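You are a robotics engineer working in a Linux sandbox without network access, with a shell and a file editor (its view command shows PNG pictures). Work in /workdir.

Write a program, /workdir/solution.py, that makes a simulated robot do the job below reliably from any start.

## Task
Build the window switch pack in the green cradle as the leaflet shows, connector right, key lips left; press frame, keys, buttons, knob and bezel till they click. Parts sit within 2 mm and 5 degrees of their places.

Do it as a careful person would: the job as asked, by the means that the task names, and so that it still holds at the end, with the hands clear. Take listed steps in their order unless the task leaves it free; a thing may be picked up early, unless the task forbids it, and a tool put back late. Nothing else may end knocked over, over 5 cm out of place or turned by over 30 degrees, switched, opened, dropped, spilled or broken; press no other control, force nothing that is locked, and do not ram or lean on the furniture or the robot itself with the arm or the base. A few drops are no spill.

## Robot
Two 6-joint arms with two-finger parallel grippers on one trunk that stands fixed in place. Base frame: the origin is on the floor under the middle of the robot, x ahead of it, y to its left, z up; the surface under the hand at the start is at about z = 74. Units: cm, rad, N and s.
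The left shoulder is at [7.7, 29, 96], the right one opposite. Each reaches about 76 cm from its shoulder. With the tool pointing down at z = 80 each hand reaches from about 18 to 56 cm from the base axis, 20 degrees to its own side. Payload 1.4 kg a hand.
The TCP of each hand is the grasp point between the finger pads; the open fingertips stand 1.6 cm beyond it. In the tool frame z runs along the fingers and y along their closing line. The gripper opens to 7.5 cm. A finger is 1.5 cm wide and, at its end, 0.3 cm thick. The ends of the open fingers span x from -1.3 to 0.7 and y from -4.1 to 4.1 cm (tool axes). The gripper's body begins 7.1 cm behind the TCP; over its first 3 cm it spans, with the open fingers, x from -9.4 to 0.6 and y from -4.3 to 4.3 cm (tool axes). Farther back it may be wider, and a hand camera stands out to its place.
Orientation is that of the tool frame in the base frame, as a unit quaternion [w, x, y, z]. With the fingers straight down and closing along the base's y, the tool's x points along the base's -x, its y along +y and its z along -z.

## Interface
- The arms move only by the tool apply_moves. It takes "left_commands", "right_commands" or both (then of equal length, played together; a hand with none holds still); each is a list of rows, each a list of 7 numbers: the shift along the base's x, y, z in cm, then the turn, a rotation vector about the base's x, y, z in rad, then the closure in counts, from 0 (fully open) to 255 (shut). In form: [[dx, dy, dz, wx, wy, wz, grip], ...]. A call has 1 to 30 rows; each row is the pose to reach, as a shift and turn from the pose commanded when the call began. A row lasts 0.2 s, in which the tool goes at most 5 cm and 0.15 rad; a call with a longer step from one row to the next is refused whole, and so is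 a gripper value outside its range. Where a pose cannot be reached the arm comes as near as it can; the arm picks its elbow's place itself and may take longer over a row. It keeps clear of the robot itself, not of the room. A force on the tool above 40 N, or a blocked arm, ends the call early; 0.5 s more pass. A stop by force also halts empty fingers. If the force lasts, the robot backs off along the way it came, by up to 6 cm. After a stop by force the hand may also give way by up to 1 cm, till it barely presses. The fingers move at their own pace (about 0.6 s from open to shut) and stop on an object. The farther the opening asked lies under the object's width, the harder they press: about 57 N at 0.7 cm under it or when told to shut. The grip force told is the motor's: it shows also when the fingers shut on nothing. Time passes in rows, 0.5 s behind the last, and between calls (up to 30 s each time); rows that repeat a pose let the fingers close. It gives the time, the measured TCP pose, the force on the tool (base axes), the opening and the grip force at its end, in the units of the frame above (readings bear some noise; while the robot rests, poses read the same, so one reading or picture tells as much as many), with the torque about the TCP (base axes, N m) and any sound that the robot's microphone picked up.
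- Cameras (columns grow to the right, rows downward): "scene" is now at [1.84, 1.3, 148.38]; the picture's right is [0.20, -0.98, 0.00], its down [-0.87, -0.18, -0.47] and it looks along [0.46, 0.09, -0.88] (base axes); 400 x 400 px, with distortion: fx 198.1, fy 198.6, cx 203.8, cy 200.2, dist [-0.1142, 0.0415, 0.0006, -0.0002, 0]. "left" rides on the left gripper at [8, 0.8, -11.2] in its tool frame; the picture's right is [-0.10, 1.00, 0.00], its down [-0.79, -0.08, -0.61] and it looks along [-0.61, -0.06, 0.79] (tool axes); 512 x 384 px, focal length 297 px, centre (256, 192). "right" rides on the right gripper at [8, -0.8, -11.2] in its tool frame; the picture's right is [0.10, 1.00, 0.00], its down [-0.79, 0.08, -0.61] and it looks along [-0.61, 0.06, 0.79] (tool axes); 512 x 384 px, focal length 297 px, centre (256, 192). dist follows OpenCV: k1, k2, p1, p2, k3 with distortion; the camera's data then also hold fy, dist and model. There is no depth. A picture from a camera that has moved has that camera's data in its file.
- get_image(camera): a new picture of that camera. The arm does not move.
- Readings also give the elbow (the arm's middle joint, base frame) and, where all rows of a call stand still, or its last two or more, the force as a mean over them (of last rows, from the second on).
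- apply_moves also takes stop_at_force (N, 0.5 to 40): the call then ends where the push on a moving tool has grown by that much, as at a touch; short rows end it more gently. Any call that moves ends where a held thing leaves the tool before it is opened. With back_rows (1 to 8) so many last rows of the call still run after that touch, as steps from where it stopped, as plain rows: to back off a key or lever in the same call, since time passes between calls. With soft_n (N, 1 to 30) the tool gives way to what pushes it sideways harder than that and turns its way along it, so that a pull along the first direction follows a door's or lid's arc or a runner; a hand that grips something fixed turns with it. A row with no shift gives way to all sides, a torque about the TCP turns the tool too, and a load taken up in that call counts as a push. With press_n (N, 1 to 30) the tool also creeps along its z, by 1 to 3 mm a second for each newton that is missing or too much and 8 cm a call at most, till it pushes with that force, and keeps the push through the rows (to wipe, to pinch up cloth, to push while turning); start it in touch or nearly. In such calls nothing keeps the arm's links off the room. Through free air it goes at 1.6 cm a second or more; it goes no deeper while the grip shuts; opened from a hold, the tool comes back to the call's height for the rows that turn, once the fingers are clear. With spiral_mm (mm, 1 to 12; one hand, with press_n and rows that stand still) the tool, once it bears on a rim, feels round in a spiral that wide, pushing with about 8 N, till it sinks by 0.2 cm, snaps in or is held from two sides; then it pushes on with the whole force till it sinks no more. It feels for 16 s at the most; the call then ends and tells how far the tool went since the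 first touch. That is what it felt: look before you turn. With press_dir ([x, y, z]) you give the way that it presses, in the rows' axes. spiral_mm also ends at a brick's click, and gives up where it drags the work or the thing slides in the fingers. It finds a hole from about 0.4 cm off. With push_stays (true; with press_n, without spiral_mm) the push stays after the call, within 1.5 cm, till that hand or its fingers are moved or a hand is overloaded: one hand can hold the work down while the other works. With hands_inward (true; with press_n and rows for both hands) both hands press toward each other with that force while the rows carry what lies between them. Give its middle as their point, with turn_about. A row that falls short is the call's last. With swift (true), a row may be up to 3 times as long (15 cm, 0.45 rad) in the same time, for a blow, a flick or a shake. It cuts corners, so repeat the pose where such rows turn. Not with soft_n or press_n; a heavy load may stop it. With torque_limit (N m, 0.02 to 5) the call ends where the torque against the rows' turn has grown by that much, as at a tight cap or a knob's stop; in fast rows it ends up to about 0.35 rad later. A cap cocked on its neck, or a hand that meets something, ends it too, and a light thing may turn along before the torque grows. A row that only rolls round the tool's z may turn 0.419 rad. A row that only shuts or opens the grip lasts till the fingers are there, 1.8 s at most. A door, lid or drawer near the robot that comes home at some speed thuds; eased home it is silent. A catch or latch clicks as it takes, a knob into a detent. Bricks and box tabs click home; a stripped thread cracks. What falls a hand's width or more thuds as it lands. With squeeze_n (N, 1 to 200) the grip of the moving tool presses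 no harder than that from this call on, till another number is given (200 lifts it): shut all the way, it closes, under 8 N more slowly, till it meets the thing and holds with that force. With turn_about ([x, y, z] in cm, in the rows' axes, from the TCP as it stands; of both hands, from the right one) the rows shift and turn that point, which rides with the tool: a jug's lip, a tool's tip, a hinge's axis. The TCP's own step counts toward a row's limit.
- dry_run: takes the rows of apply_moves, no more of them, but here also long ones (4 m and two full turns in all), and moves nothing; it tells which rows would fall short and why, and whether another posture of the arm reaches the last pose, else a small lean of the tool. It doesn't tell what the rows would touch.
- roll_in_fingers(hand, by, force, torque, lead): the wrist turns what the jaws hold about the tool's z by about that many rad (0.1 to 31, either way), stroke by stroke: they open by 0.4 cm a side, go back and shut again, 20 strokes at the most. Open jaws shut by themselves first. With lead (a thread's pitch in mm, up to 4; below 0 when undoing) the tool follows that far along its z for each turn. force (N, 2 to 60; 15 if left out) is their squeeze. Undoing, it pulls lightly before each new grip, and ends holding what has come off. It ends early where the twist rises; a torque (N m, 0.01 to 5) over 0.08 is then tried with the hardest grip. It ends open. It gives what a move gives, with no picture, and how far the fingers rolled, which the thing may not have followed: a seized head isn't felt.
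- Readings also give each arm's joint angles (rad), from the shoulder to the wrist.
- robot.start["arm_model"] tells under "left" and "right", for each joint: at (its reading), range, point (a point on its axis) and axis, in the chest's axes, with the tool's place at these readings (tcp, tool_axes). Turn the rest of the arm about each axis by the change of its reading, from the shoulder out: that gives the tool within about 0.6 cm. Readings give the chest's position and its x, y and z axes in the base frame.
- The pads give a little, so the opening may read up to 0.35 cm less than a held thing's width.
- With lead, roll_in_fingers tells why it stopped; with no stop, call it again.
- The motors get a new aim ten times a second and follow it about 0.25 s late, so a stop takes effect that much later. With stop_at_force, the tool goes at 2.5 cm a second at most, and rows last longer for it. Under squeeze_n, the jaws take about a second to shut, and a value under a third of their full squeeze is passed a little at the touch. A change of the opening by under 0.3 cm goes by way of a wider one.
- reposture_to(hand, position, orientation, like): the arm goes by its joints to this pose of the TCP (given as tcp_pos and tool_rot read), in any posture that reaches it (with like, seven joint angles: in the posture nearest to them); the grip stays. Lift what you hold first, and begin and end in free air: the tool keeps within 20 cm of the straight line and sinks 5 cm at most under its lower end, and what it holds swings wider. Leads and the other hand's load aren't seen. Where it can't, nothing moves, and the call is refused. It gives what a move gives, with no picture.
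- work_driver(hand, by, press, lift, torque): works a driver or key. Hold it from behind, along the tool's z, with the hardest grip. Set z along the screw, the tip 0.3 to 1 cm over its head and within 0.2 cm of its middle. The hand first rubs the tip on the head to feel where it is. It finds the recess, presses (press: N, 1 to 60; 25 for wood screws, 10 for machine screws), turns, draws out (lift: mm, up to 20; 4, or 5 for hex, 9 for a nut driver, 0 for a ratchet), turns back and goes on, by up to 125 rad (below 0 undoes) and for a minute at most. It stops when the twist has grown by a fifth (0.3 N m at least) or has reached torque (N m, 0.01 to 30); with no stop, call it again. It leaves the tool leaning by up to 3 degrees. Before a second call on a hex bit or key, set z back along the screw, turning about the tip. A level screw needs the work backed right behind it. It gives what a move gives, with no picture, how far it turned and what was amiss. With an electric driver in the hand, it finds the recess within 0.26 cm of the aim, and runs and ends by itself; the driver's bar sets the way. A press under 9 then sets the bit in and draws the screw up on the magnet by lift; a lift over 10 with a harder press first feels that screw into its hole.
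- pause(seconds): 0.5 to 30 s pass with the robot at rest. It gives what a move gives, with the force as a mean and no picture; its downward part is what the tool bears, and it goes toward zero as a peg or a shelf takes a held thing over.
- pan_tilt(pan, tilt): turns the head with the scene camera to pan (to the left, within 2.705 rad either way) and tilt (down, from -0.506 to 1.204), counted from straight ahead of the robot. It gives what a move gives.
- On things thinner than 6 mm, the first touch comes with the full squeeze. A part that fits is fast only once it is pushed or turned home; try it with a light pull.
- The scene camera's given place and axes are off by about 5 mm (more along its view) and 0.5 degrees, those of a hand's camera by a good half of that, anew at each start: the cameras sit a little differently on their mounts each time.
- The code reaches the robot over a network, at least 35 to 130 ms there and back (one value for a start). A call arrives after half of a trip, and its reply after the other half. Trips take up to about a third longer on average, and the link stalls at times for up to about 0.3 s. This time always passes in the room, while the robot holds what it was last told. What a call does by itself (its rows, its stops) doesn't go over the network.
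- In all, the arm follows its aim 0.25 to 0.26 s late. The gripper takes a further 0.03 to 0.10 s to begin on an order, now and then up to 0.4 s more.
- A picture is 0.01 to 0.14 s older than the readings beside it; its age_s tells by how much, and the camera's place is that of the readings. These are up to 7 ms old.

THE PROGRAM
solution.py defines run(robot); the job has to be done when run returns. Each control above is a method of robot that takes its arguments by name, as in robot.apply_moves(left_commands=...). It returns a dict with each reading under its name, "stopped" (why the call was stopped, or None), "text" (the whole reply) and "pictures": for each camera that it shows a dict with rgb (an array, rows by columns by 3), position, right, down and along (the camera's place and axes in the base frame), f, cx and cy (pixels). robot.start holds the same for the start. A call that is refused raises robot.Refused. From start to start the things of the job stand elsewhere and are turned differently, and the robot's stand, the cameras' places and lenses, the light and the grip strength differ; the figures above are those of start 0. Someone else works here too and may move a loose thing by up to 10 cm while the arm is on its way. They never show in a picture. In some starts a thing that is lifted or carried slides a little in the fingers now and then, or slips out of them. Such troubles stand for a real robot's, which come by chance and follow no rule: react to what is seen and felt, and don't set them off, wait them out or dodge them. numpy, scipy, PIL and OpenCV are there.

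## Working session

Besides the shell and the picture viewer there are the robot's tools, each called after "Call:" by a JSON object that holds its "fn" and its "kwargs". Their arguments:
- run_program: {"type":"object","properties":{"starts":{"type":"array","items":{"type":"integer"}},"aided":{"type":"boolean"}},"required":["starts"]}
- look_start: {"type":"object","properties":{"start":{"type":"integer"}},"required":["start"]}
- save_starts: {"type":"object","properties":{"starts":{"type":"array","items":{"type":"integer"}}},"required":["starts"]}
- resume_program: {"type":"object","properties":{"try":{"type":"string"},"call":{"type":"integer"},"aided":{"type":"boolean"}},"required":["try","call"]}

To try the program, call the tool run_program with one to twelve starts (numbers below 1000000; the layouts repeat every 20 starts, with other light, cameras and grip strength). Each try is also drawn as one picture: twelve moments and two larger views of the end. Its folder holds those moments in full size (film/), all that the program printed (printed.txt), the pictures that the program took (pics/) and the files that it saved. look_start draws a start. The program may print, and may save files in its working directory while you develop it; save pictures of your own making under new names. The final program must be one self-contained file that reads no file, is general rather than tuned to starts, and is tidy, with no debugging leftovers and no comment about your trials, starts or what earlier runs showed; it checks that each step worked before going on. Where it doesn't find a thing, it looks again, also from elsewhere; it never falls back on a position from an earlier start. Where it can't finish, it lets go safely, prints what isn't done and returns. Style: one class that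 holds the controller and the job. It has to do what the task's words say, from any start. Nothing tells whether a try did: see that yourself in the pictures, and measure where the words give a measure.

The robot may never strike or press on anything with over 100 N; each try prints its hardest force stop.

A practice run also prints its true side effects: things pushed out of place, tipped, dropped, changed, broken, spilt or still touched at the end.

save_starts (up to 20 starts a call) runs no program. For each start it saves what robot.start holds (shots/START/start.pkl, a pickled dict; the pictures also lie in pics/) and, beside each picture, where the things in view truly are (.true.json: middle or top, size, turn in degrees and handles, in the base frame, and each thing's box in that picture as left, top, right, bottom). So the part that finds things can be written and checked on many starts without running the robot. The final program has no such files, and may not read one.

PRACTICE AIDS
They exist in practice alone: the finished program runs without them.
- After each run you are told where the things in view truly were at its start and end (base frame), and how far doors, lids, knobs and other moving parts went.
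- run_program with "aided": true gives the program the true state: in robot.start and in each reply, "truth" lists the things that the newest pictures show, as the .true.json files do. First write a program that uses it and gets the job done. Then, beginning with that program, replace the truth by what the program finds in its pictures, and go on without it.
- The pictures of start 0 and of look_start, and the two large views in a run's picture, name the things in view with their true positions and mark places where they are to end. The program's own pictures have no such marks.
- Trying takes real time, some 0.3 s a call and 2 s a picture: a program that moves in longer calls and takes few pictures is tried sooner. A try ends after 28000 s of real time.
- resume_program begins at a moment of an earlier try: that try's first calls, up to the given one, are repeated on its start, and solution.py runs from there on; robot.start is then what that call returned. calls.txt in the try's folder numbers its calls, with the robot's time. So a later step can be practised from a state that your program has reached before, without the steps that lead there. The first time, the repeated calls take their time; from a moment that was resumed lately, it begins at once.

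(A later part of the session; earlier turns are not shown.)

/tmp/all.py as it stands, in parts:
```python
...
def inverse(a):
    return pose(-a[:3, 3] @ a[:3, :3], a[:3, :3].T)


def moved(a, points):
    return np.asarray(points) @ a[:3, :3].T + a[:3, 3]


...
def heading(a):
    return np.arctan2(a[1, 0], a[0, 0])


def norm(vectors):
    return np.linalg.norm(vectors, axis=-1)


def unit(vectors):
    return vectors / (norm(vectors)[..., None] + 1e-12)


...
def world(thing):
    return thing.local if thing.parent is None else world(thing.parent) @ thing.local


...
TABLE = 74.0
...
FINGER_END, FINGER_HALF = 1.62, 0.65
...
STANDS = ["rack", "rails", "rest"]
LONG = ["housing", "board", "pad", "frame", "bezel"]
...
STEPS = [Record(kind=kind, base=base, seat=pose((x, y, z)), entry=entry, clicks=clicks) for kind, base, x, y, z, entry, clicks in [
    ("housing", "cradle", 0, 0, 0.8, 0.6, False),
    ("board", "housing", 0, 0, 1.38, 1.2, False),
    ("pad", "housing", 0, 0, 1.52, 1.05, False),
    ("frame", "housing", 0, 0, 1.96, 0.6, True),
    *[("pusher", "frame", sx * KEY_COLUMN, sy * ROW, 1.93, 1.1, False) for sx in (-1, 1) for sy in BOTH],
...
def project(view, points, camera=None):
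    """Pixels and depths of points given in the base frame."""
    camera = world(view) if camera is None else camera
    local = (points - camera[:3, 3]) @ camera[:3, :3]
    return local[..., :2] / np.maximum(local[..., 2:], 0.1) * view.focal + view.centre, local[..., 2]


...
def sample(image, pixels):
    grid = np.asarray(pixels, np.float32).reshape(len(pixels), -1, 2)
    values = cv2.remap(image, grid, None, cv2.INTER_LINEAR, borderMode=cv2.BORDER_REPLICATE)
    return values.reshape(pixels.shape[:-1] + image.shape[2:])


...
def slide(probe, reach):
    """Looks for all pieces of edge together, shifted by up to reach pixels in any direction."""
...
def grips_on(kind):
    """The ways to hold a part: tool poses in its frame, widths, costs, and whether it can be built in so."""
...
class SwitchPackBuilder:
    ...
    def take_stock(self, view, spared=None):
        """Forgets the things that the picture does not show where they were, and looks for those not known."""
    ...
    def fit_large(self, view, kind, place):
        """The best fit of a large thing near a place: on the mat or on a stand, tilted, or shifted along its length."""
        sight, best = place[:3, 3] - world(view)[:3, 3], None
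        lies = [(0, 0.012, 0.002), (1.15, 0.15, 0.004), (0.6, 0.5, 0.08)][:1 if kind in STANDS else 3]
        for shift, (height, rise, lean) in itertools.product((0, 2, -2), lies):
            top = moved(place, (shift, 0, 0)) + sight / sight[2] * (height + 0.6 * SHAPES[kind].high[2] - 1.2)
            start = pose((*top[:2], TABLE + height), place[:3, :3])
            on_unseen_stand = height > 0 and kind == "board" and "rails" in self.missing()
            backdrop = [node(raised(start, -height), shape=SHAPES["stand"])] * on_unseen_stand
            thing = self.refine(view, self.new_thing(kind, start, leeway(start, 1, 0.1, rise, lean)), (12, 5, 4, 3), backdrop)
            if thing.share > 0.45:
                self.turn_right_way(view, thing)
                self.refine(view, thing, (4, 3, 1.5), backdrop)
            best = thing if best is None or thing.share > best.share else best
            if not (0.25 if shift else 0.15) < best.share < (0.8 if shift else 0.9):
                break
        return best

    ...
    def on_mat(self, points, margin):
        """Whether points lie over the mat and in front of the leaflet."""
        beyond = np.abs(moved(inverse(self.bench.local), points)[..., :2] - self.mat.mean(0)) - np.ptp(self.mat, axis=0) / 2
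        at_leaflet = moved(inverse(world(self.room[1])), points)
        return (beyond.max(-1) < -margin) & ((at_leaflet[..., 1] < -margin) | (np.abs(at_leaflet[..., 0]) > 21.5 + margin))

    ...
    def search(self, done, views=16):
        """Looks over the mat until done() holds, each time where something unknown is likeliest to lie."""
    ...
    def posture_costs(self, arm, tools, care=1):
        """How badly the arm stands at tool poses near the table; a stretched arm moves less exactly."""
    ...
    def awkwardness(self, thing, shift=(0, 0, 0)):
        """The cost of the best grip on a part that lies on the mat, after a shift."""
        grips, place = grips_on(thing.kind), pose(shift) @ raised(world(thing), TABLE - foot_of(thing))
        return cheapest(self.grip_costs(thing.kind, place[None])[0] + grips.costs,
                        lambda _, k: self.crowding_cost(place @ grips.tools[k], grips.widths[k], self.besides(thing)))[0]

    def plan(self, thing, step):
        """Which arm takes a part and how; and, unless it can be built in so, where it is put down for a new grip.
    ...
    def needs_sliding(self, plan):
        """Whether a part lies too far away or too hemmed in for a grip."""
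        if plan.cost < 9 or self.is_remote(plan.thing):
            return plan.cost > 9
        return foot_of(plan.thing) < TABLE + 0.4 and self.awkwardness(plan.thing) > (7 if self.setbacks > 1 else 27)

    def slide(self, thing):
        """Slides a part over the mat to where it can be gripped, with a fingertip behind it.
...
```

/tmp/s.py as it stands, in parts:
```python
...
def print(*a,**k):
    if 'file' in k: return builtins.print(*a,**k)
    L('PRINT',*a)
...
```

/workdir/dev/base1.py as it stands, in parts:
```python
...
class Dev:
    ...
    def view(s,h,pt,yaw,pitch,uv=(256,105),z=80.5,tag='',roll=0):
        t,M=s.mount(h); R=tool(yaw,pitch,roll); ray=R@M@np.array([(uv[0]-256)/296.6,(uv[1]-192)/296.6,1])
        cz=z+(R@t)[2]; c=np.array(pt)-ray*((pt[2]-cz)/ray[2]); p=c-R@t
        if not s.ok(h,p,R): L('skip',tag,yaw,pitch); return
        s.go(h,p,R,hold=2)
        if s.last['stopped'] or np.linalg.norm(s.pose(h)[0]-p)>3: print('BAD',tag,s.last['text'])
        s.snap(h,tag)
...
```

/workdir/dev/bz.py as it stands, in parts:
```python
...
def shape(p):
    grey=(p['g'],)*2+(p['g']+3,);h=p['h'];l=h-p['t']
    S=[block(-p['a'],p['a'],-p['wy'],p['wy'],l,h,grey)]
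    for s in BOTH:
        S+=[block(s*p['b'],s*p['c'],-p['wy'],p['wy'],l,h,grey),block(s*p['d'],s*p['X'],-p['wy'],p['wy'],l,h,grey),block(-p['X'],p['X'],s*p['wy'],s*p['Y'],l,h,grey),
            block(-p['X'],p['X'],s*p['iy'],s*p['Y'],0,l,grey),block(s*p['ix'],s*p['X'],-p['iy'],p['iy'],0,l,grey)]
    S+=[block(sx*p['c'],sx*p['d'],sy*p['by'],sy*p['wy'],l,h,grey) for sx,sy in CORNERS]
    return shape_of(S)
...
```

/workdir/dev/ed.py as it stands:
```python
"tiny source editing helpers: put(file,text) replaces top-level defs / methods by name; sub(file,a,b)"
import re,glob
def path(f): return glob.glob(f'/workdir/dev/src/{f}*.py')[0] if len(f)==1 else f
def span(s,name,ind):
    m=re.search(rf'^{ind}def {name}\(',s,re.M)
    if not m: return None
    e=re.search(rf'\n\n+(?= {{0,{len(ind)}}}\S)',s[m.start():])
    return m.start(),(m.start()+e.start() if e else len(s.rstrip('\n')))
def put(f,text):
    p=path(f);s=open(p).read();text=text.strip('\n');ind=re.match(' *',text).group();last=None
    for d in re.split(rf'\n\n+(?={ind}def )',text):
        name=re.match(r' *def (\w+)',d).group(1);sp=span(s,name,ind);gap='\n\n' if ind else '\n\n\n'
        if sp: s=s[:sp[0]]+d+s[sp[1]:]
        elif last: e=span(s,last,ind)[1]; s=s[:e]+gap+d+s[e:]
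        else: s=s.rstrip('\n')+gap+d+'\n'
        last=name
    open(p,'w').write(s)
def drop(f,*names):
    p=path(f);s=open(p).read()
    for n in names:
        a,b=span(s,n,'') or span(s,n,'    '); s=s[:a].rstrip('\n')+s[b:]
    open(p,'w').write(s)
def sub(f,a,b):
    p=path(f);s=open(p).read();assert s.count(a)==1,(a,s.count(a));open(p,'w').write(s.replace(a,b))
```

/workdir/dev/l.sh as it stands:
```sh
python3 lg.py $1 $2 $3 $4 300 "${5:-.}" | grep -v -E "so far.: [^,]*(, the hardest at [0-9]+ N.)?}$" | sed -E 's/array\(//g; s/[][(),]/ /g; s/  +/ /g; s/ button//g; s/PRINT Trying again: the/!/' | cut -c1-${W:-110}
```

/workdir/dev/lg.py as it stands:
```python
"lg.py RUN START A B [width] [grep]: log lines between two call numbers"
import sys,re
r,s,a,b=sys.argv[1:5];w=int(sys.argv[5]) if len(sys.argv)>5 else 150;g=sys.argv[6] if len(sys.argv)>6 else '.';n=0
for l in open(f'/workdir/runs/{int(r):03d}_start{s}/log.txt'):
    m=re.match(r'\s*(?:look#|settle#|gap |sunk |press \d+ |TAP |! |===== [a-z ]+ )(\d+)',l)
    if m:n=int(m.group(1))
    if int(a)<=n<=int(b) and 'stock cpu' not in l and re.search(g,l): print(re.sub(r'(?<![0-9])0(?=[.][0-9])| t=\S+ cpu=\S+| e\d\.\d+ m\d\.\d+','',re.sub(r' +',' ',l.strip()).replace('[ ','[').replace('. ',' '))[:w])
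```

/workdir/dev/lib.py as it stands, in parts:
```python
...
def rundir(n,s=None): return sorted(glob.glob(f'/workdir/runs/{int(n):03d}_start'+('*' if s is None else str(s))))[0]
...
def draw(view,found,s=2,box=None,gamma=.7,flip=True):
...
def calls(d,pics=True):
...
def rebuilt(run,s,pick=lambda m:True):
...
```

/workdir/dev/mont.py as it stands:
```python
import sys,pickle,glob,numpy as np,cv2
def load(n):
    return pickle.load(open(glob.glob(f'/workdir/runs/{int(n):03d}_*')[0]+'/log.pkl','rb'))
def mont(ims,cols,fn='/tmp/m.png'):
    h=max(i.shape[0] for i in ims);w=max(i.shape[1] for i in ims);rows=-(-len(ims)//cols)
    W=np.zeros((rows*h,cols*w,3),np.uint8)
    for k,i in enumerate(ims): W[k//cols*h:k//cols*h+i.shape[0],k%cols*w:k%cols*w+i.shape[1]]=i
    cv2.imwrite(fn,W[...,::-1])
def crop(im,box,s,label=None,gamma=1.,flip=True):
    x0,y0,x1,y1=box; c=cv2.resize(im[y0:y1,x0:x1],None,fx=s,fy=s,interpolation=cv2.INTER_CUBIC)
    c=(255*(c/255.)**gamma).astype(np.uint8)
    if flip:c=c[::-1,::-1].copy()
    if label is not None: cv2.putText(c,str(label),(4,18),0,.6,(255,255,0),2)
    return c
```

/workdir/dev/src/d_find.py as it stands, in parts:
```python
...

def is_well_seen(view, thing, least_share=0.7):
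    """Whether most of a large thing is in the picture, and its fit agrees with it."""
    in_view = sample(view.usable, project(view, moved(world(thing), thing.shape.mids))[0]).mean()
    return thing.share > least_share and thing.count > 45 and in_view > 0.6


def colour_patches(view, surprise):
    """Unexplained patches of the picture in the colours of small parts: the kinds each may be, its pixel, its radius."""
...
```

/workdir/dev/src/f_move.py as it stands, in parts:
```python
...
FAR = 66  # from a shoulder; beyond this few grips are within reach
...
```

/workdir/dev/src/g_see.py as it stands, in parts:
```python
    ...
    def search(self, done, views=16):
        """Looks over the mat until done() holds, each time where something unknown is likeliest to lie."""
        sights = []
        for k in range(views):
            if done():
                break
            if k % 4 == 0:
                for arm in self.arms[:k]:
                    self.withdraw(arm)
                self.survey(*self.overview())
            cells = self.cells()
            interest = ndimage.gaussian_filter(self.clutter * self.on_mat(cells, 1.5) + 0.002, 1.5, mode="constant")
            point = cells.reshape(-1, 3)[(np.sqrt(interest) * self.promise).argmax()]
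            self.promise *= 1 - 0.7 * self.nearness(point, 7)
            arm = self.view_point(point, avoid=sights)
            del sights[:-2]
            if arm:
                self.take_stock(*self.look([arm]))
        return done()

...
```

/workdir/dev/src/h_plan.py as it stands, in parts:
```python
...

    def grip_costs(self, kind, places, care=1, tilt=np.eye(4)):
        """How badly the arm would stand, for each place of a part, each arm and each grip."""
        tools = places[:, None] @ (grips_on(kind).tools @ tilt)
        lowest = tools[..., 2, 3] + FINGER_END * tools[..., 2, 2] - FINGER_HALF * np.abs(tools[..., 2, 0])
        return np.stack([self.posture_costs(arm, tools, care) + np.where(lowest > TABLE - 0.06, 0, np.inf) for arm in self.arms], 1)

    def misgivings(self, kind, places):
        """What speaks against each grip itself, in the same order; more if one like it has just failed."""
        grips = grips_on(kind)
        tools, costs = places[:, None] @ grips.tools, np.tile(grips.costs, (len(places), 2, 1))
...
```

```bash
cd /workdir/dev; python3 - <<'E'
from ed import *
sub('g','''        sight, best = place[:3, 3] - world(view)[:3, 3], None
''','''        sight, best = place[:3, 3] - world(view)[:3, 3], None
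        lengthwise = np.array((0, 2, 0) if kind == "rails" else (1, 0, 0))
''')
sub('g','top = moved(place, (shift, 0, 0)) +','top = moved(place, shift * lengthwise) +')
E
cat > t.py <<'E'
exec(open('lib.py').read())
import re
for run,s in [(37,99),(35,81),(29,65),(37,106),(28,70),(30,90),(36,99),(28,53)]:
    lines=open(rundir(run,s)+'/log.txt').read().split('\n')
    i=next(i for i,l in enumerate(lines) if 'new rails' in l)
    n=int(re.search(r'look#(\d+)',next(l for l in lines[i::-1] if 'look#' in l)).group(1))
    for b,m,V in rebuilt(run,s,lambda m:m['n']==n):
        b.take_stock(V[0])
        print(run,s,n,[(t.kind,t.local[:3,3].round(1),round(np.degrees(heading(t.local))),round(t.share,2),round(t.count)) for t in b.things if t.kind=='rails'])
E
python3 t.py; W=150 sh l.sh 037 105 0 140 'pad|view|!' | head -40
```

```text
37 99 31 [('rails', array([-20.8,  -4. ,  -0. ]), 180, np.float64(0.96), 129)]
35 81 14 [('rails', array([-20.8,  -7.7,  -0. ]), -180, np.float64(0.76), 113)]
29 65 84 [('rails', array([-20.7,  -5.5,  -0. ]), 180, np.float64(0.85), 66)]
37 106 45 [('rails', array([-20.8,  -3.8,  -0. ]), 89, np.float64(0.8), 62)]
28 70 108 [('rails', array([-20.8,  -4.5,   0. ]), 90, np.float64(0.77), 55)]
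30 90 94 [('rails', array([-20.9,  -4.5,   0. ]), 89, np.float64(0.75), 56)]
36 99 81 [('rails', array([-20.9,  -3.9,  -0. ]), -180, np.float64(0.71), 190)]
28 53 90 [('rails', array([-20.8,  -3.9,   0. ]), 180, np.float64(0.74), 230)]
view 0 0. right
view 0 0. right
view 0 0. right
view 0 0. right
view 0 0. left
+ new pad@ 38.7 31.3 .7 90/6 s.72x82
view 0 0. left
view 0 0. left
view 0 0. left
view -17 -3. right
view -17 -15. right
view -25 -7. left
===== pad 88 216.1
plan pad@ 38.7 31.3 .7 90/6 s.00x0 'left' -29 inf False 
! pad is out of reach.
view 37 35. right
view 21 5. right
view 31 -13. right
view 19 -11. right
view -23 3. right
view -15 13. right
view 31 39. right
view -13 -9. right
view -13 3. right
view -1 3. right
view 7 -1. right
view 7 7. right
view -1 15. right
view 39 41. right
view 11 17. right
view -11 17. right
PRINT Trying again: no pad is to be seen.
view 19 39. right
view -27 21. right
view 31 39. right
view 37 25. right
view 19 27. right
```

```bash
cd /workdir/dev; W=150 sh l.sh 037 105 0 190 'pad|look|view|!' | awk '/^view/{v=$0;next}{print v, $0; v=""}' | cut -c1-70 | sed -n '1,60p'
```

```text
view 0 0. right look#9 r 0 0 -0 0 -0 0. *cra.95
view 0 0. right look#11 r -.1 -.5 -.2 -0 .1 0 *cra.97
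view 0 0. right look#14 r -.1 -.6 .1 .1 -0 -0 *cra.94
view 0 0. right look#16 r 0 .5 1.1 -.2 -.2 -.1 *cra.98
view 0 0. left look#19 l .1 -.1 -0 -0 -0 0 *cra.93
 + new pad@ 38.7 31.3 .7 90/6 s.72x82
view 0 0. left look#21 l -.1 .2 .3 .1 .1 -0 *cra.96 hou.57
view 0 0. left look#24 l -.1 .7 -.3 -.1 -0 -.3 *cra.95
view 0 0. left look#26 l -.3 -.6 .4 0 .1 -.1 *cra.95
view -17 -3. right look#31 r -.3 .2 -.1 .2 -.1 .1 
view -17 -15. right look#33 r -.6 .3 .3 -0 .1 -0 
view -25 -7. left look#36 l .3 -.7 -.8 .1 .2 -.1 
 look#39 r -.6 .6 -0 0 .1 .1 *hou.87 boa.59
 look#45 r -.1 .4 -.1 .1 .1 0 *hou.86 boa.58 held -.6 0 .5 .5 .1 -.1 
 look#50 l -0 -.3 -.4 -.1 0 .1 r .2 -.3 -.7 0 .1 .1 *cra.81 *hou.72 he
 look#57 l -0 -1 -.4 -.1 0 .2 r -.7 0 .4 -0 0 -0 *cra.82 *hou.70 held 
 look#64 l -.1 -1 -0 -.1 -0 .2 r -.7 -.5 .2 -.1 .1 0 *cra.93 boa.58 *h
 look#67 r -.3 .2 -0 -0 0 .1 *boa.70
 look#71 r 0 -.1 .1 0 -0 0 *boa.79 held 0 -.1 .4 .1 .1 -.1 
 look#76 l .4 -.2 -.7 -.2 .1 0 r -.8 .1 -.4 -0 0 0 *cra.96 *boa.84 *ho
 look#81 l .3 -.3 -.6 -.1 .1 0 r -.8 .1 .3 -.1 .1 -.1 *cra.96 *boa.88 
 look#88 l .4 -.5 -.7 -.1 .1 .1 r -.3 .1 .2 -.2 .1 0 *cra.96 *boa.95
 ===== pad 88 216.1
 plan pad@ 38.7 31.3 .7 90/6 s.00x0 'left' -29 inf False 
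 ! pad is out of reach.
view 37 35. right look#93 r -0 -0 -0 0 -0 -0. 
view 21 5. right look#95 r -.2 .2 -.4 .2 .1 .1 bla.30
view 31 -13. right look#97 r 0 0 0 -0 0 0. 
view 19 -11. right look#99 r -.2 .2 -.4 -.1 -0 0 
view -23 3. right look#103 r .3 -.1 -.2 0 .1 0 
view -15 13. right look#105 r -.2 .4 -.3 -.1 -0 -0 
view 31 39. right look#107 r -0 -0 0 0 0 -0. 
view -13 -9. right look#109 r -.6 -.3 0 0 -.1 .1 
view -13 3. right look#113 r .3 -.1 -.1 .2 .1 -.1 
view -1 3. right look#115 r .5 -0 -.3 -.2 .1 -.1 
view 7 -1. right look#117 r .4 .5 .9 .2 -.1 -0 boa.29
view 7 7. right look#119 r .1 .8 .1 0 0 -0 
view -1 15. right look#123 r 0 -.1 -.6 -.1 .1 -0 
view 39 41. right look#125 r 0 0 0 -0 0 0. 
view 11 17. right look#127 r .3 .1 0 -0 0 .1 
view -11 17. right look#129 r -.2 -.1 -.1 0 .1 0 
 PRINT Trying again: no pad is to be seen.
view 19 39. right look#133 r 0 0 0 -0 -0 0. 
view -27 21. right look#135 r -0 0 -0 -0 -0 0. 
view 31 39. right look#137 r -0 0 0 0 0 0. 
view 37 25. right look#139 r 0 0 -0 -0 -0 -0. 
view 19 27. right look#143 r 0 0 -0 0 0 0. 
view 23 -19. right look#145 r -.5 0 -.4 -0 -.2 0 
 + new pad@ -.6 -9.4 .2 180/180 s.82x72
 plan pad@ -.6 -9.4 .2 180/180 s.82x72 'right' 0 .1 False 
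 look#147 r -.4 .1 -.7 .1 -.1 -0 *pad.04
view 1 -9. right look#150 r -.5 0 -.1 -0 0 -.1 
view -3 -1. right look#152 r .3 -.4 -.4 -.1 .1 -0 
view 31 27. right look#154 r 0 0 0 -0 0 0. 
view 5 -1. right look#156 r -1.1 -.4 .8 -.1 -.2 -0 
view -5 -15. right look#160 r -.3 -0 .1 0 -0 -0 
 + new pad@ -21.4 -10.2 1.5 -2/1 s.91x226
 plan pad@ -21.4 -10.2 1.5 -2/1 s.91x226 'right' 10 .7 False 
 look#162 r .8 .1 -1 -0 .1 0 *pad.98
 look#166 r -.3 -.3 -.1 -.1 .2 -.1 *pad.93 held .1 -.1 -.1 1.6 .2 .4 
```

```bash
cd /workdir/dev; S=560 python3 show.py 037 105 19:xx+ 31:xx+ 103:xx+ 109:xx+; python3 - <<'E'
exec(open('lib.py').read())
for run,ss in ((37,(99,101,103,104,105,106,108,109,112,116,119,120)),(36,(100,102,107,110,111,113,94,115,117,98))):
  for s in ss:
    C=calls(rundir(run,s),False)
    m=next(c[1] for c in C if c[0]=='mark' and c[1]['tag']=='look')
    T=np.array([t['centre'] for t in C[0][2]['truth']]);P=moved(inverse(m['bench']),T)
    print(s%20,m['mat'].ravel().round(),P.min(0)[:2].round(),P.max(0)[:2].round(),np.minimum(*[norm(T[:,:2]-(7.7,y)) for y in (29,-29)]).max().round())
E
```

```text
19 [-32. -26.  41.  44.] [-22. -19.] [20. 12.] 63.0
1 [-33. -26.  40.  44.] [-23. -19.] [25. 10.] 51.0
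3 [-32. -26.  40.  42.] [-28. -24.] [21. 20.] 57.0
4 [-32. -26.  40.  42.] [-23. -21.] [29. 17.] 64.0
5 [-32. -26.  40.  44.] [-47. -22.] [22. 10.] 54.0
6 [-32. -26.  40.  32.] [-23. -19.] [25. 12.] 59.0
8 [-32. -26.  40.  35.] [-22. -22.] [20. 12.] 64.0
9 [-32. -26.  39.  40.] [-22. -23.] [31. 14.] 65.0
12 [-32. -26.  40.  42.] [-47. -85.] [43. 11.] 61.0
16 [-33. -26.  40.  44.] [-24. -17.] [24.  9.] 62.0
19 [-32. -26.  40.  42.] [-21. -19.] [20. 12.] 63.0
0 [-32. -26.  40.  39.] [-21. -20.] [26.  9.] 62.0
0 [-33. -26.  41.  40.] [-21. -20.] [26.  8.] 62.0
2 [-32. -26.  40.  42.] [-20. -22.] [23. 11.] 63.0
7 [-32. -25.  39.  44.] [-47. -18.] [21. 13.] 64.0
10 [-32. -26.  40.  44.] [-47. -21.] [28. 11.] 52.0
11 [-32. -26.  40.  42.] [-47. -21.] [15. 12.] 61.0
13 [-32. -26.  40.  39.] [-48. -24.] [29. 12.] 66.0
14 [-32. -26.  40.  44.] [-20. -23.] [32. 11.] 59.0
15 [-33. -26.  40.  33.] [-26. -22.] [22. 15.] 68.0
17 [-32. -26.  40.  43.] [-21. -19.] [24. 13.] 64.0
18 [-33. -26.  40.  44.] [-20. -24.] [27. 13.] 65.0
```

View /tmp/m.png

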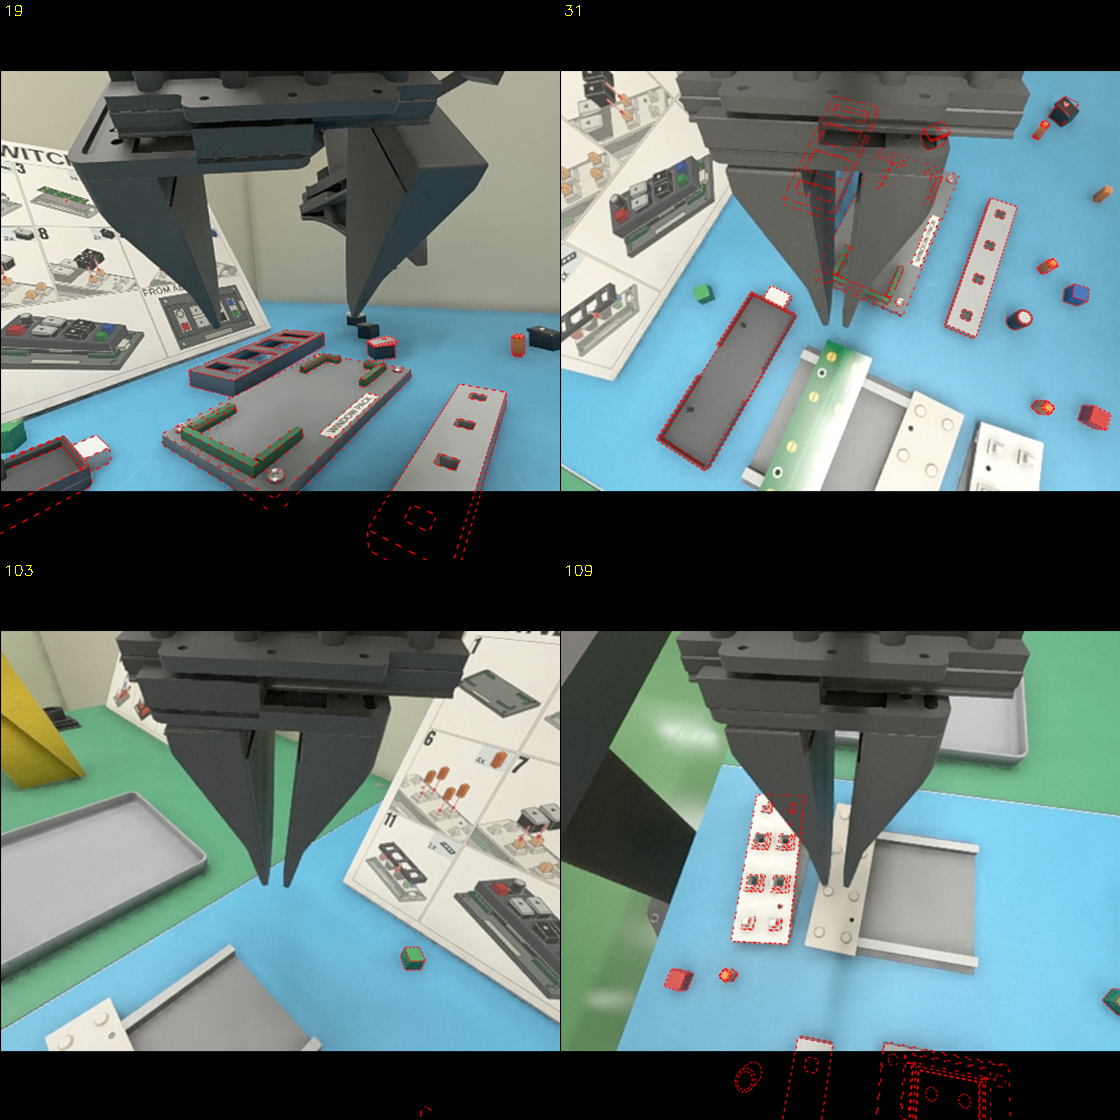

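```bash
cd /workdir/dev; grep -n "^FAR\|^HOVER\|^CRUISE\|^REGRIP" src/*.py; cat > t.py <<'E'
exec(open('lib.py').read())
out=[]
for run in (30,35,36,37):
  for d in sorted(glob.glob(f'/workdir/runs/{run:03d}_start*')):
    C=calls(d,False);prev=None;truth=None
    for c in C:
        if c[0]=='get_image' and c[2].get('truth'): truth=c[2]['truth']
        if c[0]=='mark' and c[1]['tag']=='look': prev=c[1]
        if c[0]=='mark' and c[1]['tag']=='stock':
            m=c[1]
            for t in m['things']:
                if t['kind'] in LONG+STANDS and not any(o['kind']==t['kind'] and np.allclose(o['pose'],t['pose']) for o in prev['things']):
                    v=m['cams'][0][:3,3]-t['pose'][:3,3]
                    out.append((round(norm(v)),round(unit(v)[2],2),t['kind'],round(t['share'],2),round(t['count']),d[-12:],moved(inverse(m['bench']),t['pose'][:3,3]).round(1)))
print(len(out))
for o in sorted(out,key=lambda o:-o[0])[:25]: print(*o)
print()
for o in sorted(out,key=lambda o:o[1])[:12]: print(*o)
E
python3 t.py
```

```text
src/f_move.py:8:HOVER = 2.6  # over a grip, where the hand stops to look at the part
src/f_move.py:10:FAR = 66  # from a shoulder; beyond this few grips are within reach
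src/f_move.py:11:REGRIP = 1.2  # the cost of putting a part down and taking it anew
436
73 0.15 pad 0.72 82 037_start105 [38.7 31.3  0.7]
69 0.15 pad 0.71 88 /035_start85 [38.3 25.4  0.6]
62 0.16 pad 0.72 53 /030_start87 [38.8 18.5  0.6]
55 0.16 housing 0.97 61 /030_start95 [-25.5  11.9  -0. ]
50 0.18 rest 0.82 87 036_start117 [-20.9 -16.4  -0. ]
49 0.56 board 0.77 86 /036_start98 [-19.9   1.9   0. ]
46 0.22 rest 0.8 74 /030_start80 [-20.8 -16.4  -0. ]
46 0.27 rest 0.9 52 /035_start93 [28.8 -1.9 -0. ]
46 0.22 rest 0.82 76 037_start120 [-20.8 -16.4  -0. ]
45 0.21 rest 0.82 73 036_start100 [-20.8 -16.4  -0. ]
45 0.33 housing 0.98 123 036_start107 [-18.    8.4  -0. ]
45 0.31 bezel 0.91 206 036_start110 [10.9 10.7 -0. ]
44 0.34 housing 0.98 159 /030_start67 [-18.1   8.5  -0. ]
44 0.34 housing 0.97 160 /030_start87 [-18.1   8.5  -0. ]
44 0.28 bezel 0.97 260 /035_start86 [30.2  3.7 -0. ]
44 0.26 housing 0.96 148 036_start115 [-25.5  11.9  -0. ]
44 0.23 rails 0.85 160 037_start120 [-20.9  -3.9   0. ]
42 0.36 housing 0.97 226 /035_start88 [-10.2  11.1  -0. ]
41 0.38 bezel 0.9 223 036_start113 [30.  -0.5  0.1]
40 0.38 housing 0.97 181 /030_start82 [-17.6   8.4  -0. ]
40 0.29 bezel 0.77 260 /030_start90 [10.8 10.6  0.1]
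40 0.73 bezel 0.95 260 /030_start93 [30.6 -0.4 -0.2]
40 0.77 pad 0.82 72 037_start105 [-0.6 -9.4  0.2]
40 0.71 rails 0.78 141 /037_start99 [-20.8  -0.2  -0. ]
39 0.56 pad 0.97 157 /030_start67 [-20.4  -6.8   1.2]

69 0.15 pad 0.71 88 /035_start85 [38.3 25.4  0.6]
73 0.15 pad 0.72 82 037_start105 [38.7 31.3  0.7]
62 0.16 pad 0.72 53 /030_start87 [38.8 18.5  0.6]
55 0.16 housing 0.97 61 /030_start95 [-25.5  11.9  -0. ]
50 0.18 rest 0.82 87 036_start117 [-20.9 -16.4  -0. ]
33 0.2 bezel 0.84 201 /035_start93 [30.5 -0.4 -0. ]
45 0.21 rest 0.82 73 036_start100 [-20.8 -16.4  -0. ]
46 0.22 rest 0.8 74 /030_start80 [-20.8 -16.4  -0. ]
46 0.22 rest 0.82 76 037_start120 [-20.8 -16.4  -0. ]
44 0.23 rails 0.85 160 037_start120 [-20.9  -3.9   0. ]
35 0.26 rest 0.99 160 /030_start93 [-21.2 -16.1  -0. ]
44 0.26 housing 0.96 148 036_start115 [-25.5  11.9  -0. ]
```

```bash
cd /workdir/dev; python3 - <<'E'
from ed import *
put('d','''
def is_well_seen(view, thing, least_share=0.7):
    """Whether a large thing is near, most of it is in the picture, and its fit agrees with it."""
    in_view = sample(view.usable, project(view, moved(world(thing), thing.shape.mids))[0]).mean()
    near = norm((world(view) - world(thing))[:3, 3]) < 45
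    return near and in_view > 0.6 and thing.share > least_share and thing.count > 45
''')
sub('g','''            interest = ndimage.gaussian_filter(self.clutter * self.on_mat(cells, 1.5) + 0.002, 1.5, mode="constant")
''','''            near = np.any([norm((cells - arm.links.base)[..., :2]) < FAR + 10 for arm in self.arms], 0)
            interest = ndimage.gaussian_filter(near * (self.clutter * self.on_mat(cells, 1.5) + 0.002), 1.5, mode="constant")
''')
put('h','''
    def grip_costs(self, kind, places, care=1, tilt=np.eye(4)):
        """How badly the arm would stand, for each place of a part, each arm and each grip; no finger may run into the mat."""
        grips = grips_on(kind)
        tools = places[:, None] @ (grips.tools @ tilt)
        lowest = (tools[..., 2, 3] + FINGER_END * tools[..., 2, 2] - FINGER_HALF * np.abs(tools[..., 2, 0])
                  - np.maximum((grips.widths / 2 + 0.8) * np.abs(tools[..., 2, 1]) - 0.4, 0))
        return np.stack([self.posture_costs(arm, tools, care) + np.where(lowest > TABLE - 0.06, 0, np.inf) for arm in self.arms], 1)
''')
E
cat > t.py <<'E'
exec(open('lib.py').read())
for b,m,V in rebuilt(37,99,lambda m:m['n']==86):
    th=next(t for t in b.things if t.kind=='board');b.failures=[];b.setbacks=0
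    p=b.plan(th,STEPS[1]);print(p.cost,p.grip,b.needs_sliding(p),b.awkwardness(th))
    b.tap=lambda spot,f,draw:print(moved(inverse(b.bench.local),spot),draw@b.bench.local[:3,:3]) or True
    b.slide(th)
    r=next(t for t in b.things if t.kind=='rails');r.local[1,3]=-3.9
    b.slide(th)
E
python3 t.py; cat src/f_move.py
```

```text
2.136675496205454 [[-1.    0.    0.    0.  ]
 [-0.    1.    0.    0.  ]
 [-0.    0.   -1.    1.62]
 [ 0.    0.    0.    1.  ]] False 1.0214876779400288
[-21.28   0.32   1.9 ] [0.54 3.96 0.  ]
[-21.28   0.32   1.9 ] [0.68 4.95 0.  ]


# --------------------------------------------------------------------------------------------------------- the job

OPEN = 7.5
NARROW = 0.6
CLEAR, CRUISE = TABLE + 5.5, TABLE + 10.5  # heights that are safe at rest and on the move
HOVER = 2.6  # over a grip, where the hand stops to look at the part
STAND_OFF = pose((0, 0, -7))  # behind a grip in the air
FAR = 66  # from a shoulder; beyond this few grips are within reach
REGRIP = 1.2  # the cost of putting a part down and taking it anew
HAND_SIGMA = np.array([0.06, 0.06, 0.06, 0.003, 0.003, 0.003])  # how far a calibrated hand strays from its readings


class Setback(Exception):
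    """A step did not work out; the job looks again and tries anew."""


class SwitchPackBuilder:
    """Drives both arms by what the cameras show, and builds the pack."""

    def __init__(self, robot):
        self.robot = robot
        self.snaps = self.pops = self.setbacks = 0
        self.arms = []
        for name in ("left", "right"):
            links = arm_links(robot.start["arm_model"][name], np.round(robot.start["chest position"]))
            self.arms.append(Record(name=name, links=links, opening=OPEN, held=None, adrift=True, gains=None,
                                    zero=np.zeros(6), stand_error=np.zeros(5), stand=np.eye(4), trim=np.eye(4),
                                    lead=np.zeros(6), drag=DRAG.copy(), moves=np.zeros((2, 6)), views=[]))
        self.note(robot.start)
        for arm in self.arms:
            camera = picture_view(robot.start["pictures"][arm.name]).local
            arm.mount = node(inverse(chain(arm.links, arm.joints)[0]) @ camera, sigma=[0.25, 0.25, 0.4] + [0.003] * 3)
            arm.aim, arm.folded = arm.joints, folded_pose(arm.links)
        self.bench = self.cradle = self.mat = self.doubt = self.clutter = self.promise = self.bare = None
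        self.stray = None  # the kind of part that has given trouble, and so may lie anyhow
        self.room = [node(np.eye(4), shape=SHAPES["chest"])]
        self.things, self.built, self.sightings, self.failures = [], [], [], []
        self.random = np.random.default_rng(0)

    # ------------------------------------------------------------------------------------------------------ moving

    def other(self, arm):
        return self.arms[arm is self.arms[0]]

    def note(self, reply):
        """Takes in the readings and counts clicks. The joint angles are rounded, so they are trimmed to the position."""
        self.reply = reply
        self.snaps += reply.get("heard", "").count("snap")
        self.pops += reply.get("heard", "").count("pop")
        for arm in self.arms:
            joints, tcp = np.array(reply[arm.name + "_joint angles"])[TURNING], np.array(reply[arm.name + "_tcp_pos"])
            lever = jacobian(arm.links, joints, tcp)[:3]
            miss = tcp - chain(arm.links, joints)[0][:3, 3]
            arm.joints = joints + lever.T @ np.linalg.solve(lever @ lever.T + 100 * np.eye(3), miss)
            arm.gap = reply[arm.name + "_finger_gap"]

    def tool(self, arm):
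        """Where the hand truly is, as far as is known."""
        joints = arm.joints + arm.zero + FLEX * weight_torques(arm.links, arm.joints) - BACKLASH * arm.lead
        return arm.stand @ chain(arm.links, joints)[0] @ arm.trim

    def readings_for(self, arm, tool):
        joints = self.reach(arm, tool @ inverse(arm.trim))[0]
        return joints - FLEX * weight_torques(arm.links, joints)

    def reach(self, arm, tools):
        """Joint angles for true tool poses, how far they stay from their limits, and the elbow's bend."""
        joints, slack = solve_joints(arm.links, inverse(arm.stand) @ tools)
        joints = joints - arm.zero
        limits = np.minimum(joints - arm.links.limits[:, 0], arm.links.limits[:, 1] - joints).min(-1)
        return joints, np.where(slack > -0.1, limits, -1), joints[..., 2] - arm.links.crook

    def friction(self, arm, joints):
        """How far each joint trails its aim."""
        return (FRICTION + 15 * np.abs(weight_torques(arm.links, joints))) / STIFFNESS

    def send(self, arm, aims):
        """Sends aims for the joints, one a row, with more rows between them where a step would be too long."""
        def steps(a, b):
            step = offset(chain(arm.links, a)[0], chain(arm.links, b)[0])
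            stops = np.linspace(a, b, int(max(norm(step[:3]) / 4.9, norm(step[3:]) / 0.147, *np.abs(b - a) / STRIDE)) + 2)
            return [b] if len(stops) == 2 else [aim for pair in itertools.pairwise(stops) for aim in steps(*pair)]

        lowest = np.maximum(arm.links.limits[:, 0] + 0.01, np.where(np.arange(6) == 2, arm.links.crook + LEAST_BEND - 0.02, -9))
        aims = [arm.aim, *np.clip(aims, lowest, arm.links.limits[:, 1] - 0.01)]
        aims = [aim for pair in itertools.pairwise(aims) for aim in steps(*pair)]
        for batch in np.array_split(aims, (len(aims) + 29) // 30):
            start, *goals = (chain(arm.links, aim)[0] for aim in [arm.aim, *batch])
            rows = [[*map(float, goal[:3, 3] - start[:3, 3]), *map(float, rotvec(goal[:3, :3] @ start[:3, :3].T)),
                     round(255 * (1 - arm.opening / OPEN))] for goal in goals]
            self.note(self.robot.apply_moves(**{arm.name + "_commands": rows}))
            arm.aim = batch[-1]
            if self.reply["stopped"] or any("out of reach" in key for key in self.reply):
                for halted in self.arms if self.reply["stopped"] else [arm]:
                    halted.aim, halted.adrift = halted.joints, True
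                raise Setback(f"the {arm.name} arm stopped short: {self.reply['stopped'] or 'out of reach'}")

    def anchor(self, arm):
        """Rows count from the last aim; this sets that aim to a known pose."""
        joints, tool = arm.joints, chain(arm.links, arm.joints)[0]
        turn = rotvec(tool[:3, :3])
        quaternion = [np.cos(norm(turn) / 2), *unit(turn) * np.sin(norm(turn) / 2)]
        self.note(self.robot.reposture_to(hand=arm.name, position=tool[:3, 3].tolist(), orientation=[*map(float, quaternion)],
                                          like=self.reply[arm.name + "_joint angles"]))
        arm.aim, arm.adrift = joints, False

    def follow(self, arm, tools, rest=1):
        """Leads the hand through true poses in free air. Each joint is aimed ahead by what its friction holds it back;
        what it still falls short by tunes the next moves.
        """
        aims, last, lead, run = [], arm.joints - BACKLASH * arm.lead, arm.lead, np.zeros(6)
        for tool in tools:
            joints = self.readings_for(arm, tool)
            lead = np.clip(lead + (joints - last) / 0.002, -1, 1)
            aims.append(joints + lead * (BACKLASH + self.friction(arm, joints) + np.where(lead > 0, *arm.drag)))
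            last, run = joints, run * (run * (joints - last) > 0) + joints - last
        self.send(arm, aims + aims[-1:] * rest)
        telling = np.array([run > 0.02, run < -0.02]) & (not arm.adrift)
        arm.lead, arm.moves = lead, arm.moves + telling
        short = np.clip((last + BACKLASH * lead - arm.joints) * lead, -0.01, 0.01)
        arm.drag += telling * short / np.minimum(arm.moves + 2, 10)

    def glide(self, arm, target, step=0.45):
        """A slow straight move."""
        self.follow(arm, line_between(self.tool(arm), target, step))

    def margins(self, arm, tools):
        """For each tool pose, what the arm has to spare (cm) toward the room, the other arm and its joints' limits."""
        return np.array([self.clearance(arm, tools) - 1.5, self.separation(arm, tools) - 3, 20 * self.reach(arm, tools)[1]])

    def best_route(self, arm, target):
        """The plainest route that is within reach and keeps clear of the room and of the other arm."""
        @functools.cache
        def route(level, side):
            aside = 10 * unit(np.cross((target - self.tool(arm))[:3, 3], (0, 0, 1)))
            return self.route(arm, target, CRUISE + (0, 4, 9.5, -2.5)[level], (0 * aside, aside, -aside, np.array([0, 8, 0]))[side])

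        def trouble(*choice):
            shortfall = (2, 1, 2) @ np.maximum(-self.margins(arm, route(*choice)), 0)
            return shortfall.max() + 0.05 * shortfall.sum()

        return route(*cheapest(np.add.outer((0, 0.2, 0.4, 0.7), (0, 0.4, 0.4, 0.4)), trouble)[1])

    def is_clear(self, arm, target):
        """Whether the route to a pose keeps off the other arm, or at least comes no nearer to it."""
        separation = self.separation(arm, self.best_route(arm, target))
        return separation.min() > min(separation[0] - 0.5, 0.7)

    def nudge(self, arm, steps):
        """Turns single joints by a few mrad with a short pulse, while friction holds the others."""
        way, friction = np.sign(steps), self.friction(arm, arm.joints)
        lead = np.where(way != 0, 0.8 * way, np.clip(arm.lead, -0.8, 0.8))
        steps = steps + BACKLASH * (lead - arm.lead)
        hold = arm.joints + lead * friction * (0.6, 0, 0, 0.25, 0.6, 0.6)
        pulse = arm.joints + way * (friction + (np.abs(steps) - (0.0008, 0, 0, 0.0027, 0.0005, 0.0003)) / 0.42)
        self.send(arm, [hold, np.where(way != 0, pulse, hold), hold + steps])
        arm.lead = lead

    def settle(self, arm, target, point, measure, tries=8):
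        """Nudges the light joints until the hand is at the target; returns what is left, as a share of what is allowed.

        measure turns the shift of the point (tool frame) and the turn of the hand into such shares.
        """
        scatter, light = np.array([1.5, 0, 0, 2.5, 1.7, 1.7]) / 1000, [0, 3, 4, 5]
        choices = [list(some) for count in range(1, 5) for some in itertools.combinations(light, count)]
        for left in range(tries, -1, -1):
            tool = self.tool(arm)
            miss = measure @ np.r_[moved(target, point) - moved(tool, point), rotvec(target[:3, :3] @ tool[:3, :3].T)]
            if norm(miss) < 1 or not left:
                break
            lever = measure @ jacobian(arm.links, arm.joints, moved(tool, point))
            best, steps = 0.95 * miss @ miss, np.zeros(6)
            for some in choices:
                part = lever[:, some]
                turns = np.clip(np.linalg.solve(part.T @ part + 600 * np.eye(len(some)), part.T @ miss), -0.018, 0.018)
                cost = norm(miss - part @ turns) ** 2 + 0.15 * ((part * scatter[some]) ** 2).sum() + 600 * turns @ turns
                if cost < best:
                    best, steps = cost, np.eye(6)[:, some] @ turns
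            if not steps.any():
                break
            self.nudge(arm, steps)
        return norm(miss)

    def as_read(self, arm, tools):
        """The poses that the robot would read for true ones. It keeps clear of itself by these."""
        return tool_poses(arm.links, self.reach(arm, tools)[0])

    def clearance(self, arm, tools, opening=None):
        """How far the arm stays from the room, from its own shoulder and from the folded other arm, for each tool pose."""
        (centres, radii), (read, _) = (self.outline(arm, poses, opening) for poses in (tools, self.as_read(arm, tools)))
        distances = np.minimum(distance_to(self.room, centres), distance_to(self.room[:1], read) + 0.3)
        camera = carried(tools, arm.mount.local[None, :3, 3])
        room = np.minimum((distances - radii).min(-1), norm(centres[..., -4:, :] - camera).min(-1) - 9.5)
        near = norm(tools[..., :2, 3] - self.other(arm).folded[:2, 3]) < 30
        room[near] = np.minimum(room[near], self.separation(arm, tools[near], self.other(arm).folded))
        return room

    def separation(self, arm, tools, other_tool=None, with_load=True):
        """How much farther than needed the arm stays from the other one, for each tool pose."""
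        def between(own, others):
            (centres, radii), (other_centres, other_radii) = self.outline(arm, own), self.outline(other, others, None, with_load)
            distances = cdist(centres.reshape(-1, 3), other_centres) - 1.25 * other_radii
            return (distances.min(1).reshape(centres.shape[:-1]) - 1.25 * radii).min(-1)

        other = self.other(arm)
        other_tool = self.tool(other) if other_tool is None else other_tool
        return np.minimum(between(tools, other_tool) - 1, between(self.as_read(arm, tools), self.as_read(other, other_tool)) - 2)

    def outline(self, arm, tools, opening=None, with_load=True):
        """Centres and radii of spheres that cover the arm, from what it holds to the upper arm."""
        centres, radii = arm_spheres(arm.links, tools, solve_joints(arm.links, tools)[0])
        half = (opening or max(arm.opening, arm.gap)) / 2
        tips = np.array([(*corner, 0.3) for corner in self.load_corners(arm) if with_load]
                        + [(x, side * half, z, radius) for side in BOTH for x, z, radius in FINGER_SPHERES])
        return np.concatenate([carried(tools, tips[:, :3]), centres], -2), np.r_[tips[:, 3], radii]

    def load_corners(self, arm):
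        """The corners of the held part, if any, in the tool frame."""
        return moved(arm.held.local, box_corners(arm.held.shape)) if arm.held else np.zeros((0, 3))

    def route(self, arm, target, height=CRUISE, bow=np.zeros(3)):
        """Poses from where the hand is: up to the height, across in a bow that swerves so, and down to the target."""
        points = np.vstack([finger_points(max(arm.opening, arm.gap)), self.load_corners(arm)])

        def lifted(tool):
            return raised(tool, max(0, height - moved(tool, points)[:, 2].min()))

        start = self.tool(arm)
        first, last = lifted(start), lifted(target)
        way = last[:3, 3] - first[:3, 3]
        ends = solve_joints(arm.links, np.array([first, last]))[0]
        turns = [chain(arm.links, ends[0] + (ends[1] - ends[0]) * part)[0] for part in np.linspace(0, 1, 6)]
        length = max(norm([way + 3 * bow, way - 3 * bow]).max() / 4.2, sum(norm(offset(a, b)[3:]) for a, b in zip(turns, turns[1:])) / 0.125)
        across = []
        for part in eased(length):
            swung = chain(arm.links, ends[0] + (ends[1] - ends[0]) * part)[0]
            straight = lifted(pose(first[:3, 3] + way * part + bow * np.sin(np.pi * part), swung[:3, :3]))
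            across.append(straight if solve_joints(arm.links, straight)[1] > 0.05 or bow.any() else lifted(swung))
        up = list(line_between(start, first, 2.5)) if first[2, 3] > start[2, 3] + 0.3 else []
        down = list(line_between(last, target, 1.5)) if last[2, 3] > target[2, 3] else []
        return np.array(up + across + down)

    def back_away(self, arm):
        """Brings a hand that has been stopped into free air: up, and then away from what is near."""
        if self.tool(arm)[2, 3] < CLEAR + 2.5:
            with contextlib.suppress(Setback):
                self.lift_off(arm, CLEAR + 3.5 - self.tool(arm)[2, 3])
        tools = np.array([pose(shift) @ self.tool(arm) for shift in itertools.product((0, 4, -4), (0, 4, -4), (0, 4))])
        self.glide(arm, tools[np.minimum(self.margins(arm, tools), 1).sum(0).argmax()], 1.5)

    def travel(self, arm, target, insist=False):
        """Takes the hand to a pose through free air; the other arm makes way if need be."""
        other = self.other(arm)
        if not insist and self.separation(arm, np.array([*self.route(arm, target), raised(target, -2.5)])).min() < 3:
            with contextlib.suppress(Setback):
                self.withdraw(other)
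                if self.separation(arm, self.best_route(arm, target)).min() < 2:
                    self.travel(other, folded_pose(other.links, rise=13), insist=True)
        if arm.adrift:
            self.back_away(arm)
            with contextlib.suppress(*[self.robot.Refused] * insist):
                self.anchor(arm)
        self.follow(arm, self.best_route(arm, target), 2)
        if norm((chain(arm.links, arm.aim)[0] - chain(arm.links, arm.joints)[0])[:3, 3]) > 5:
            self.send(arm, [arm.joints])
            raise Setback(f"the {arm.name} hand was held up on its way")

    def withdraw(self, arm):
        """Folds the arm back in front of its shoulder; the other arm goes first if it is in the way."""
        other = self.other(arm)
        if norm(arm.folded[:3, 3] - self.tool(arm)[:3, 3]) > 3:
            if not self.is_clear(arm, arm.folded) and self.is_clear(other, other.folded):
                self.travel(other, other.folded, insist=True)
            self.travel(arm, arm.folded, insist=True)

    def vantages(self, arm, point, distance, pixel, count=5000):
        """Tool poses within reach from which the hand's camera shows a point at about that distance and pixel.

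        With them come the directions from the point to the camera, and a cost for straying and for a long way.
        """
        radial = point - arm.links.base
        turns = tool_turn(np.arctan2(radial[1], radial[0]) + self.random.normal(0, 1, count), self.random.uniform(-0.4, 1.4, count))
        stray = self.random.normal(0, 1, (count, 3))
        sights = unit(np.c_[pixel + stray[:, :2] * (30, 22) - (256, 192), np.full(count, 297)]) * distance * np.exp(0.18 * stray[:, 2:])
        tools = np.tile(np.eye(4), (count, 1, 1))
        tools[:, :3, :3], tools[:, :3, 3] = turns, point - np.einsum("nij,nj->ni", turns, moved(arm.mount.local, sights))
        joints, slack, bend = self.reach(arm, tools)
        lowest = np.minimum(tools[:, 2, 3] - 2, (carried(tools, HAND_SPHERES[:, :3])[..., 2] - HAND_SPHERES[:, 3]).min(1))
        good = np.flatnonzero((slack > 0.1) & (bend > 0.45) & (lowest > CLEAR))
        good = good[self.clearance(arm, tools[good]) > 2.5]
        cost = stray ** 2 @ (0.08, 0.08, 0.25) + 0.4 * np.abs(joints - arm.joints).max(1) + 0.3 * np.abs(joints[:, 5])
        return tools[good], unit(carried(tools[good], arm.mount.local[None, :3, 3])[:, 0] - point), cost[good]
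```

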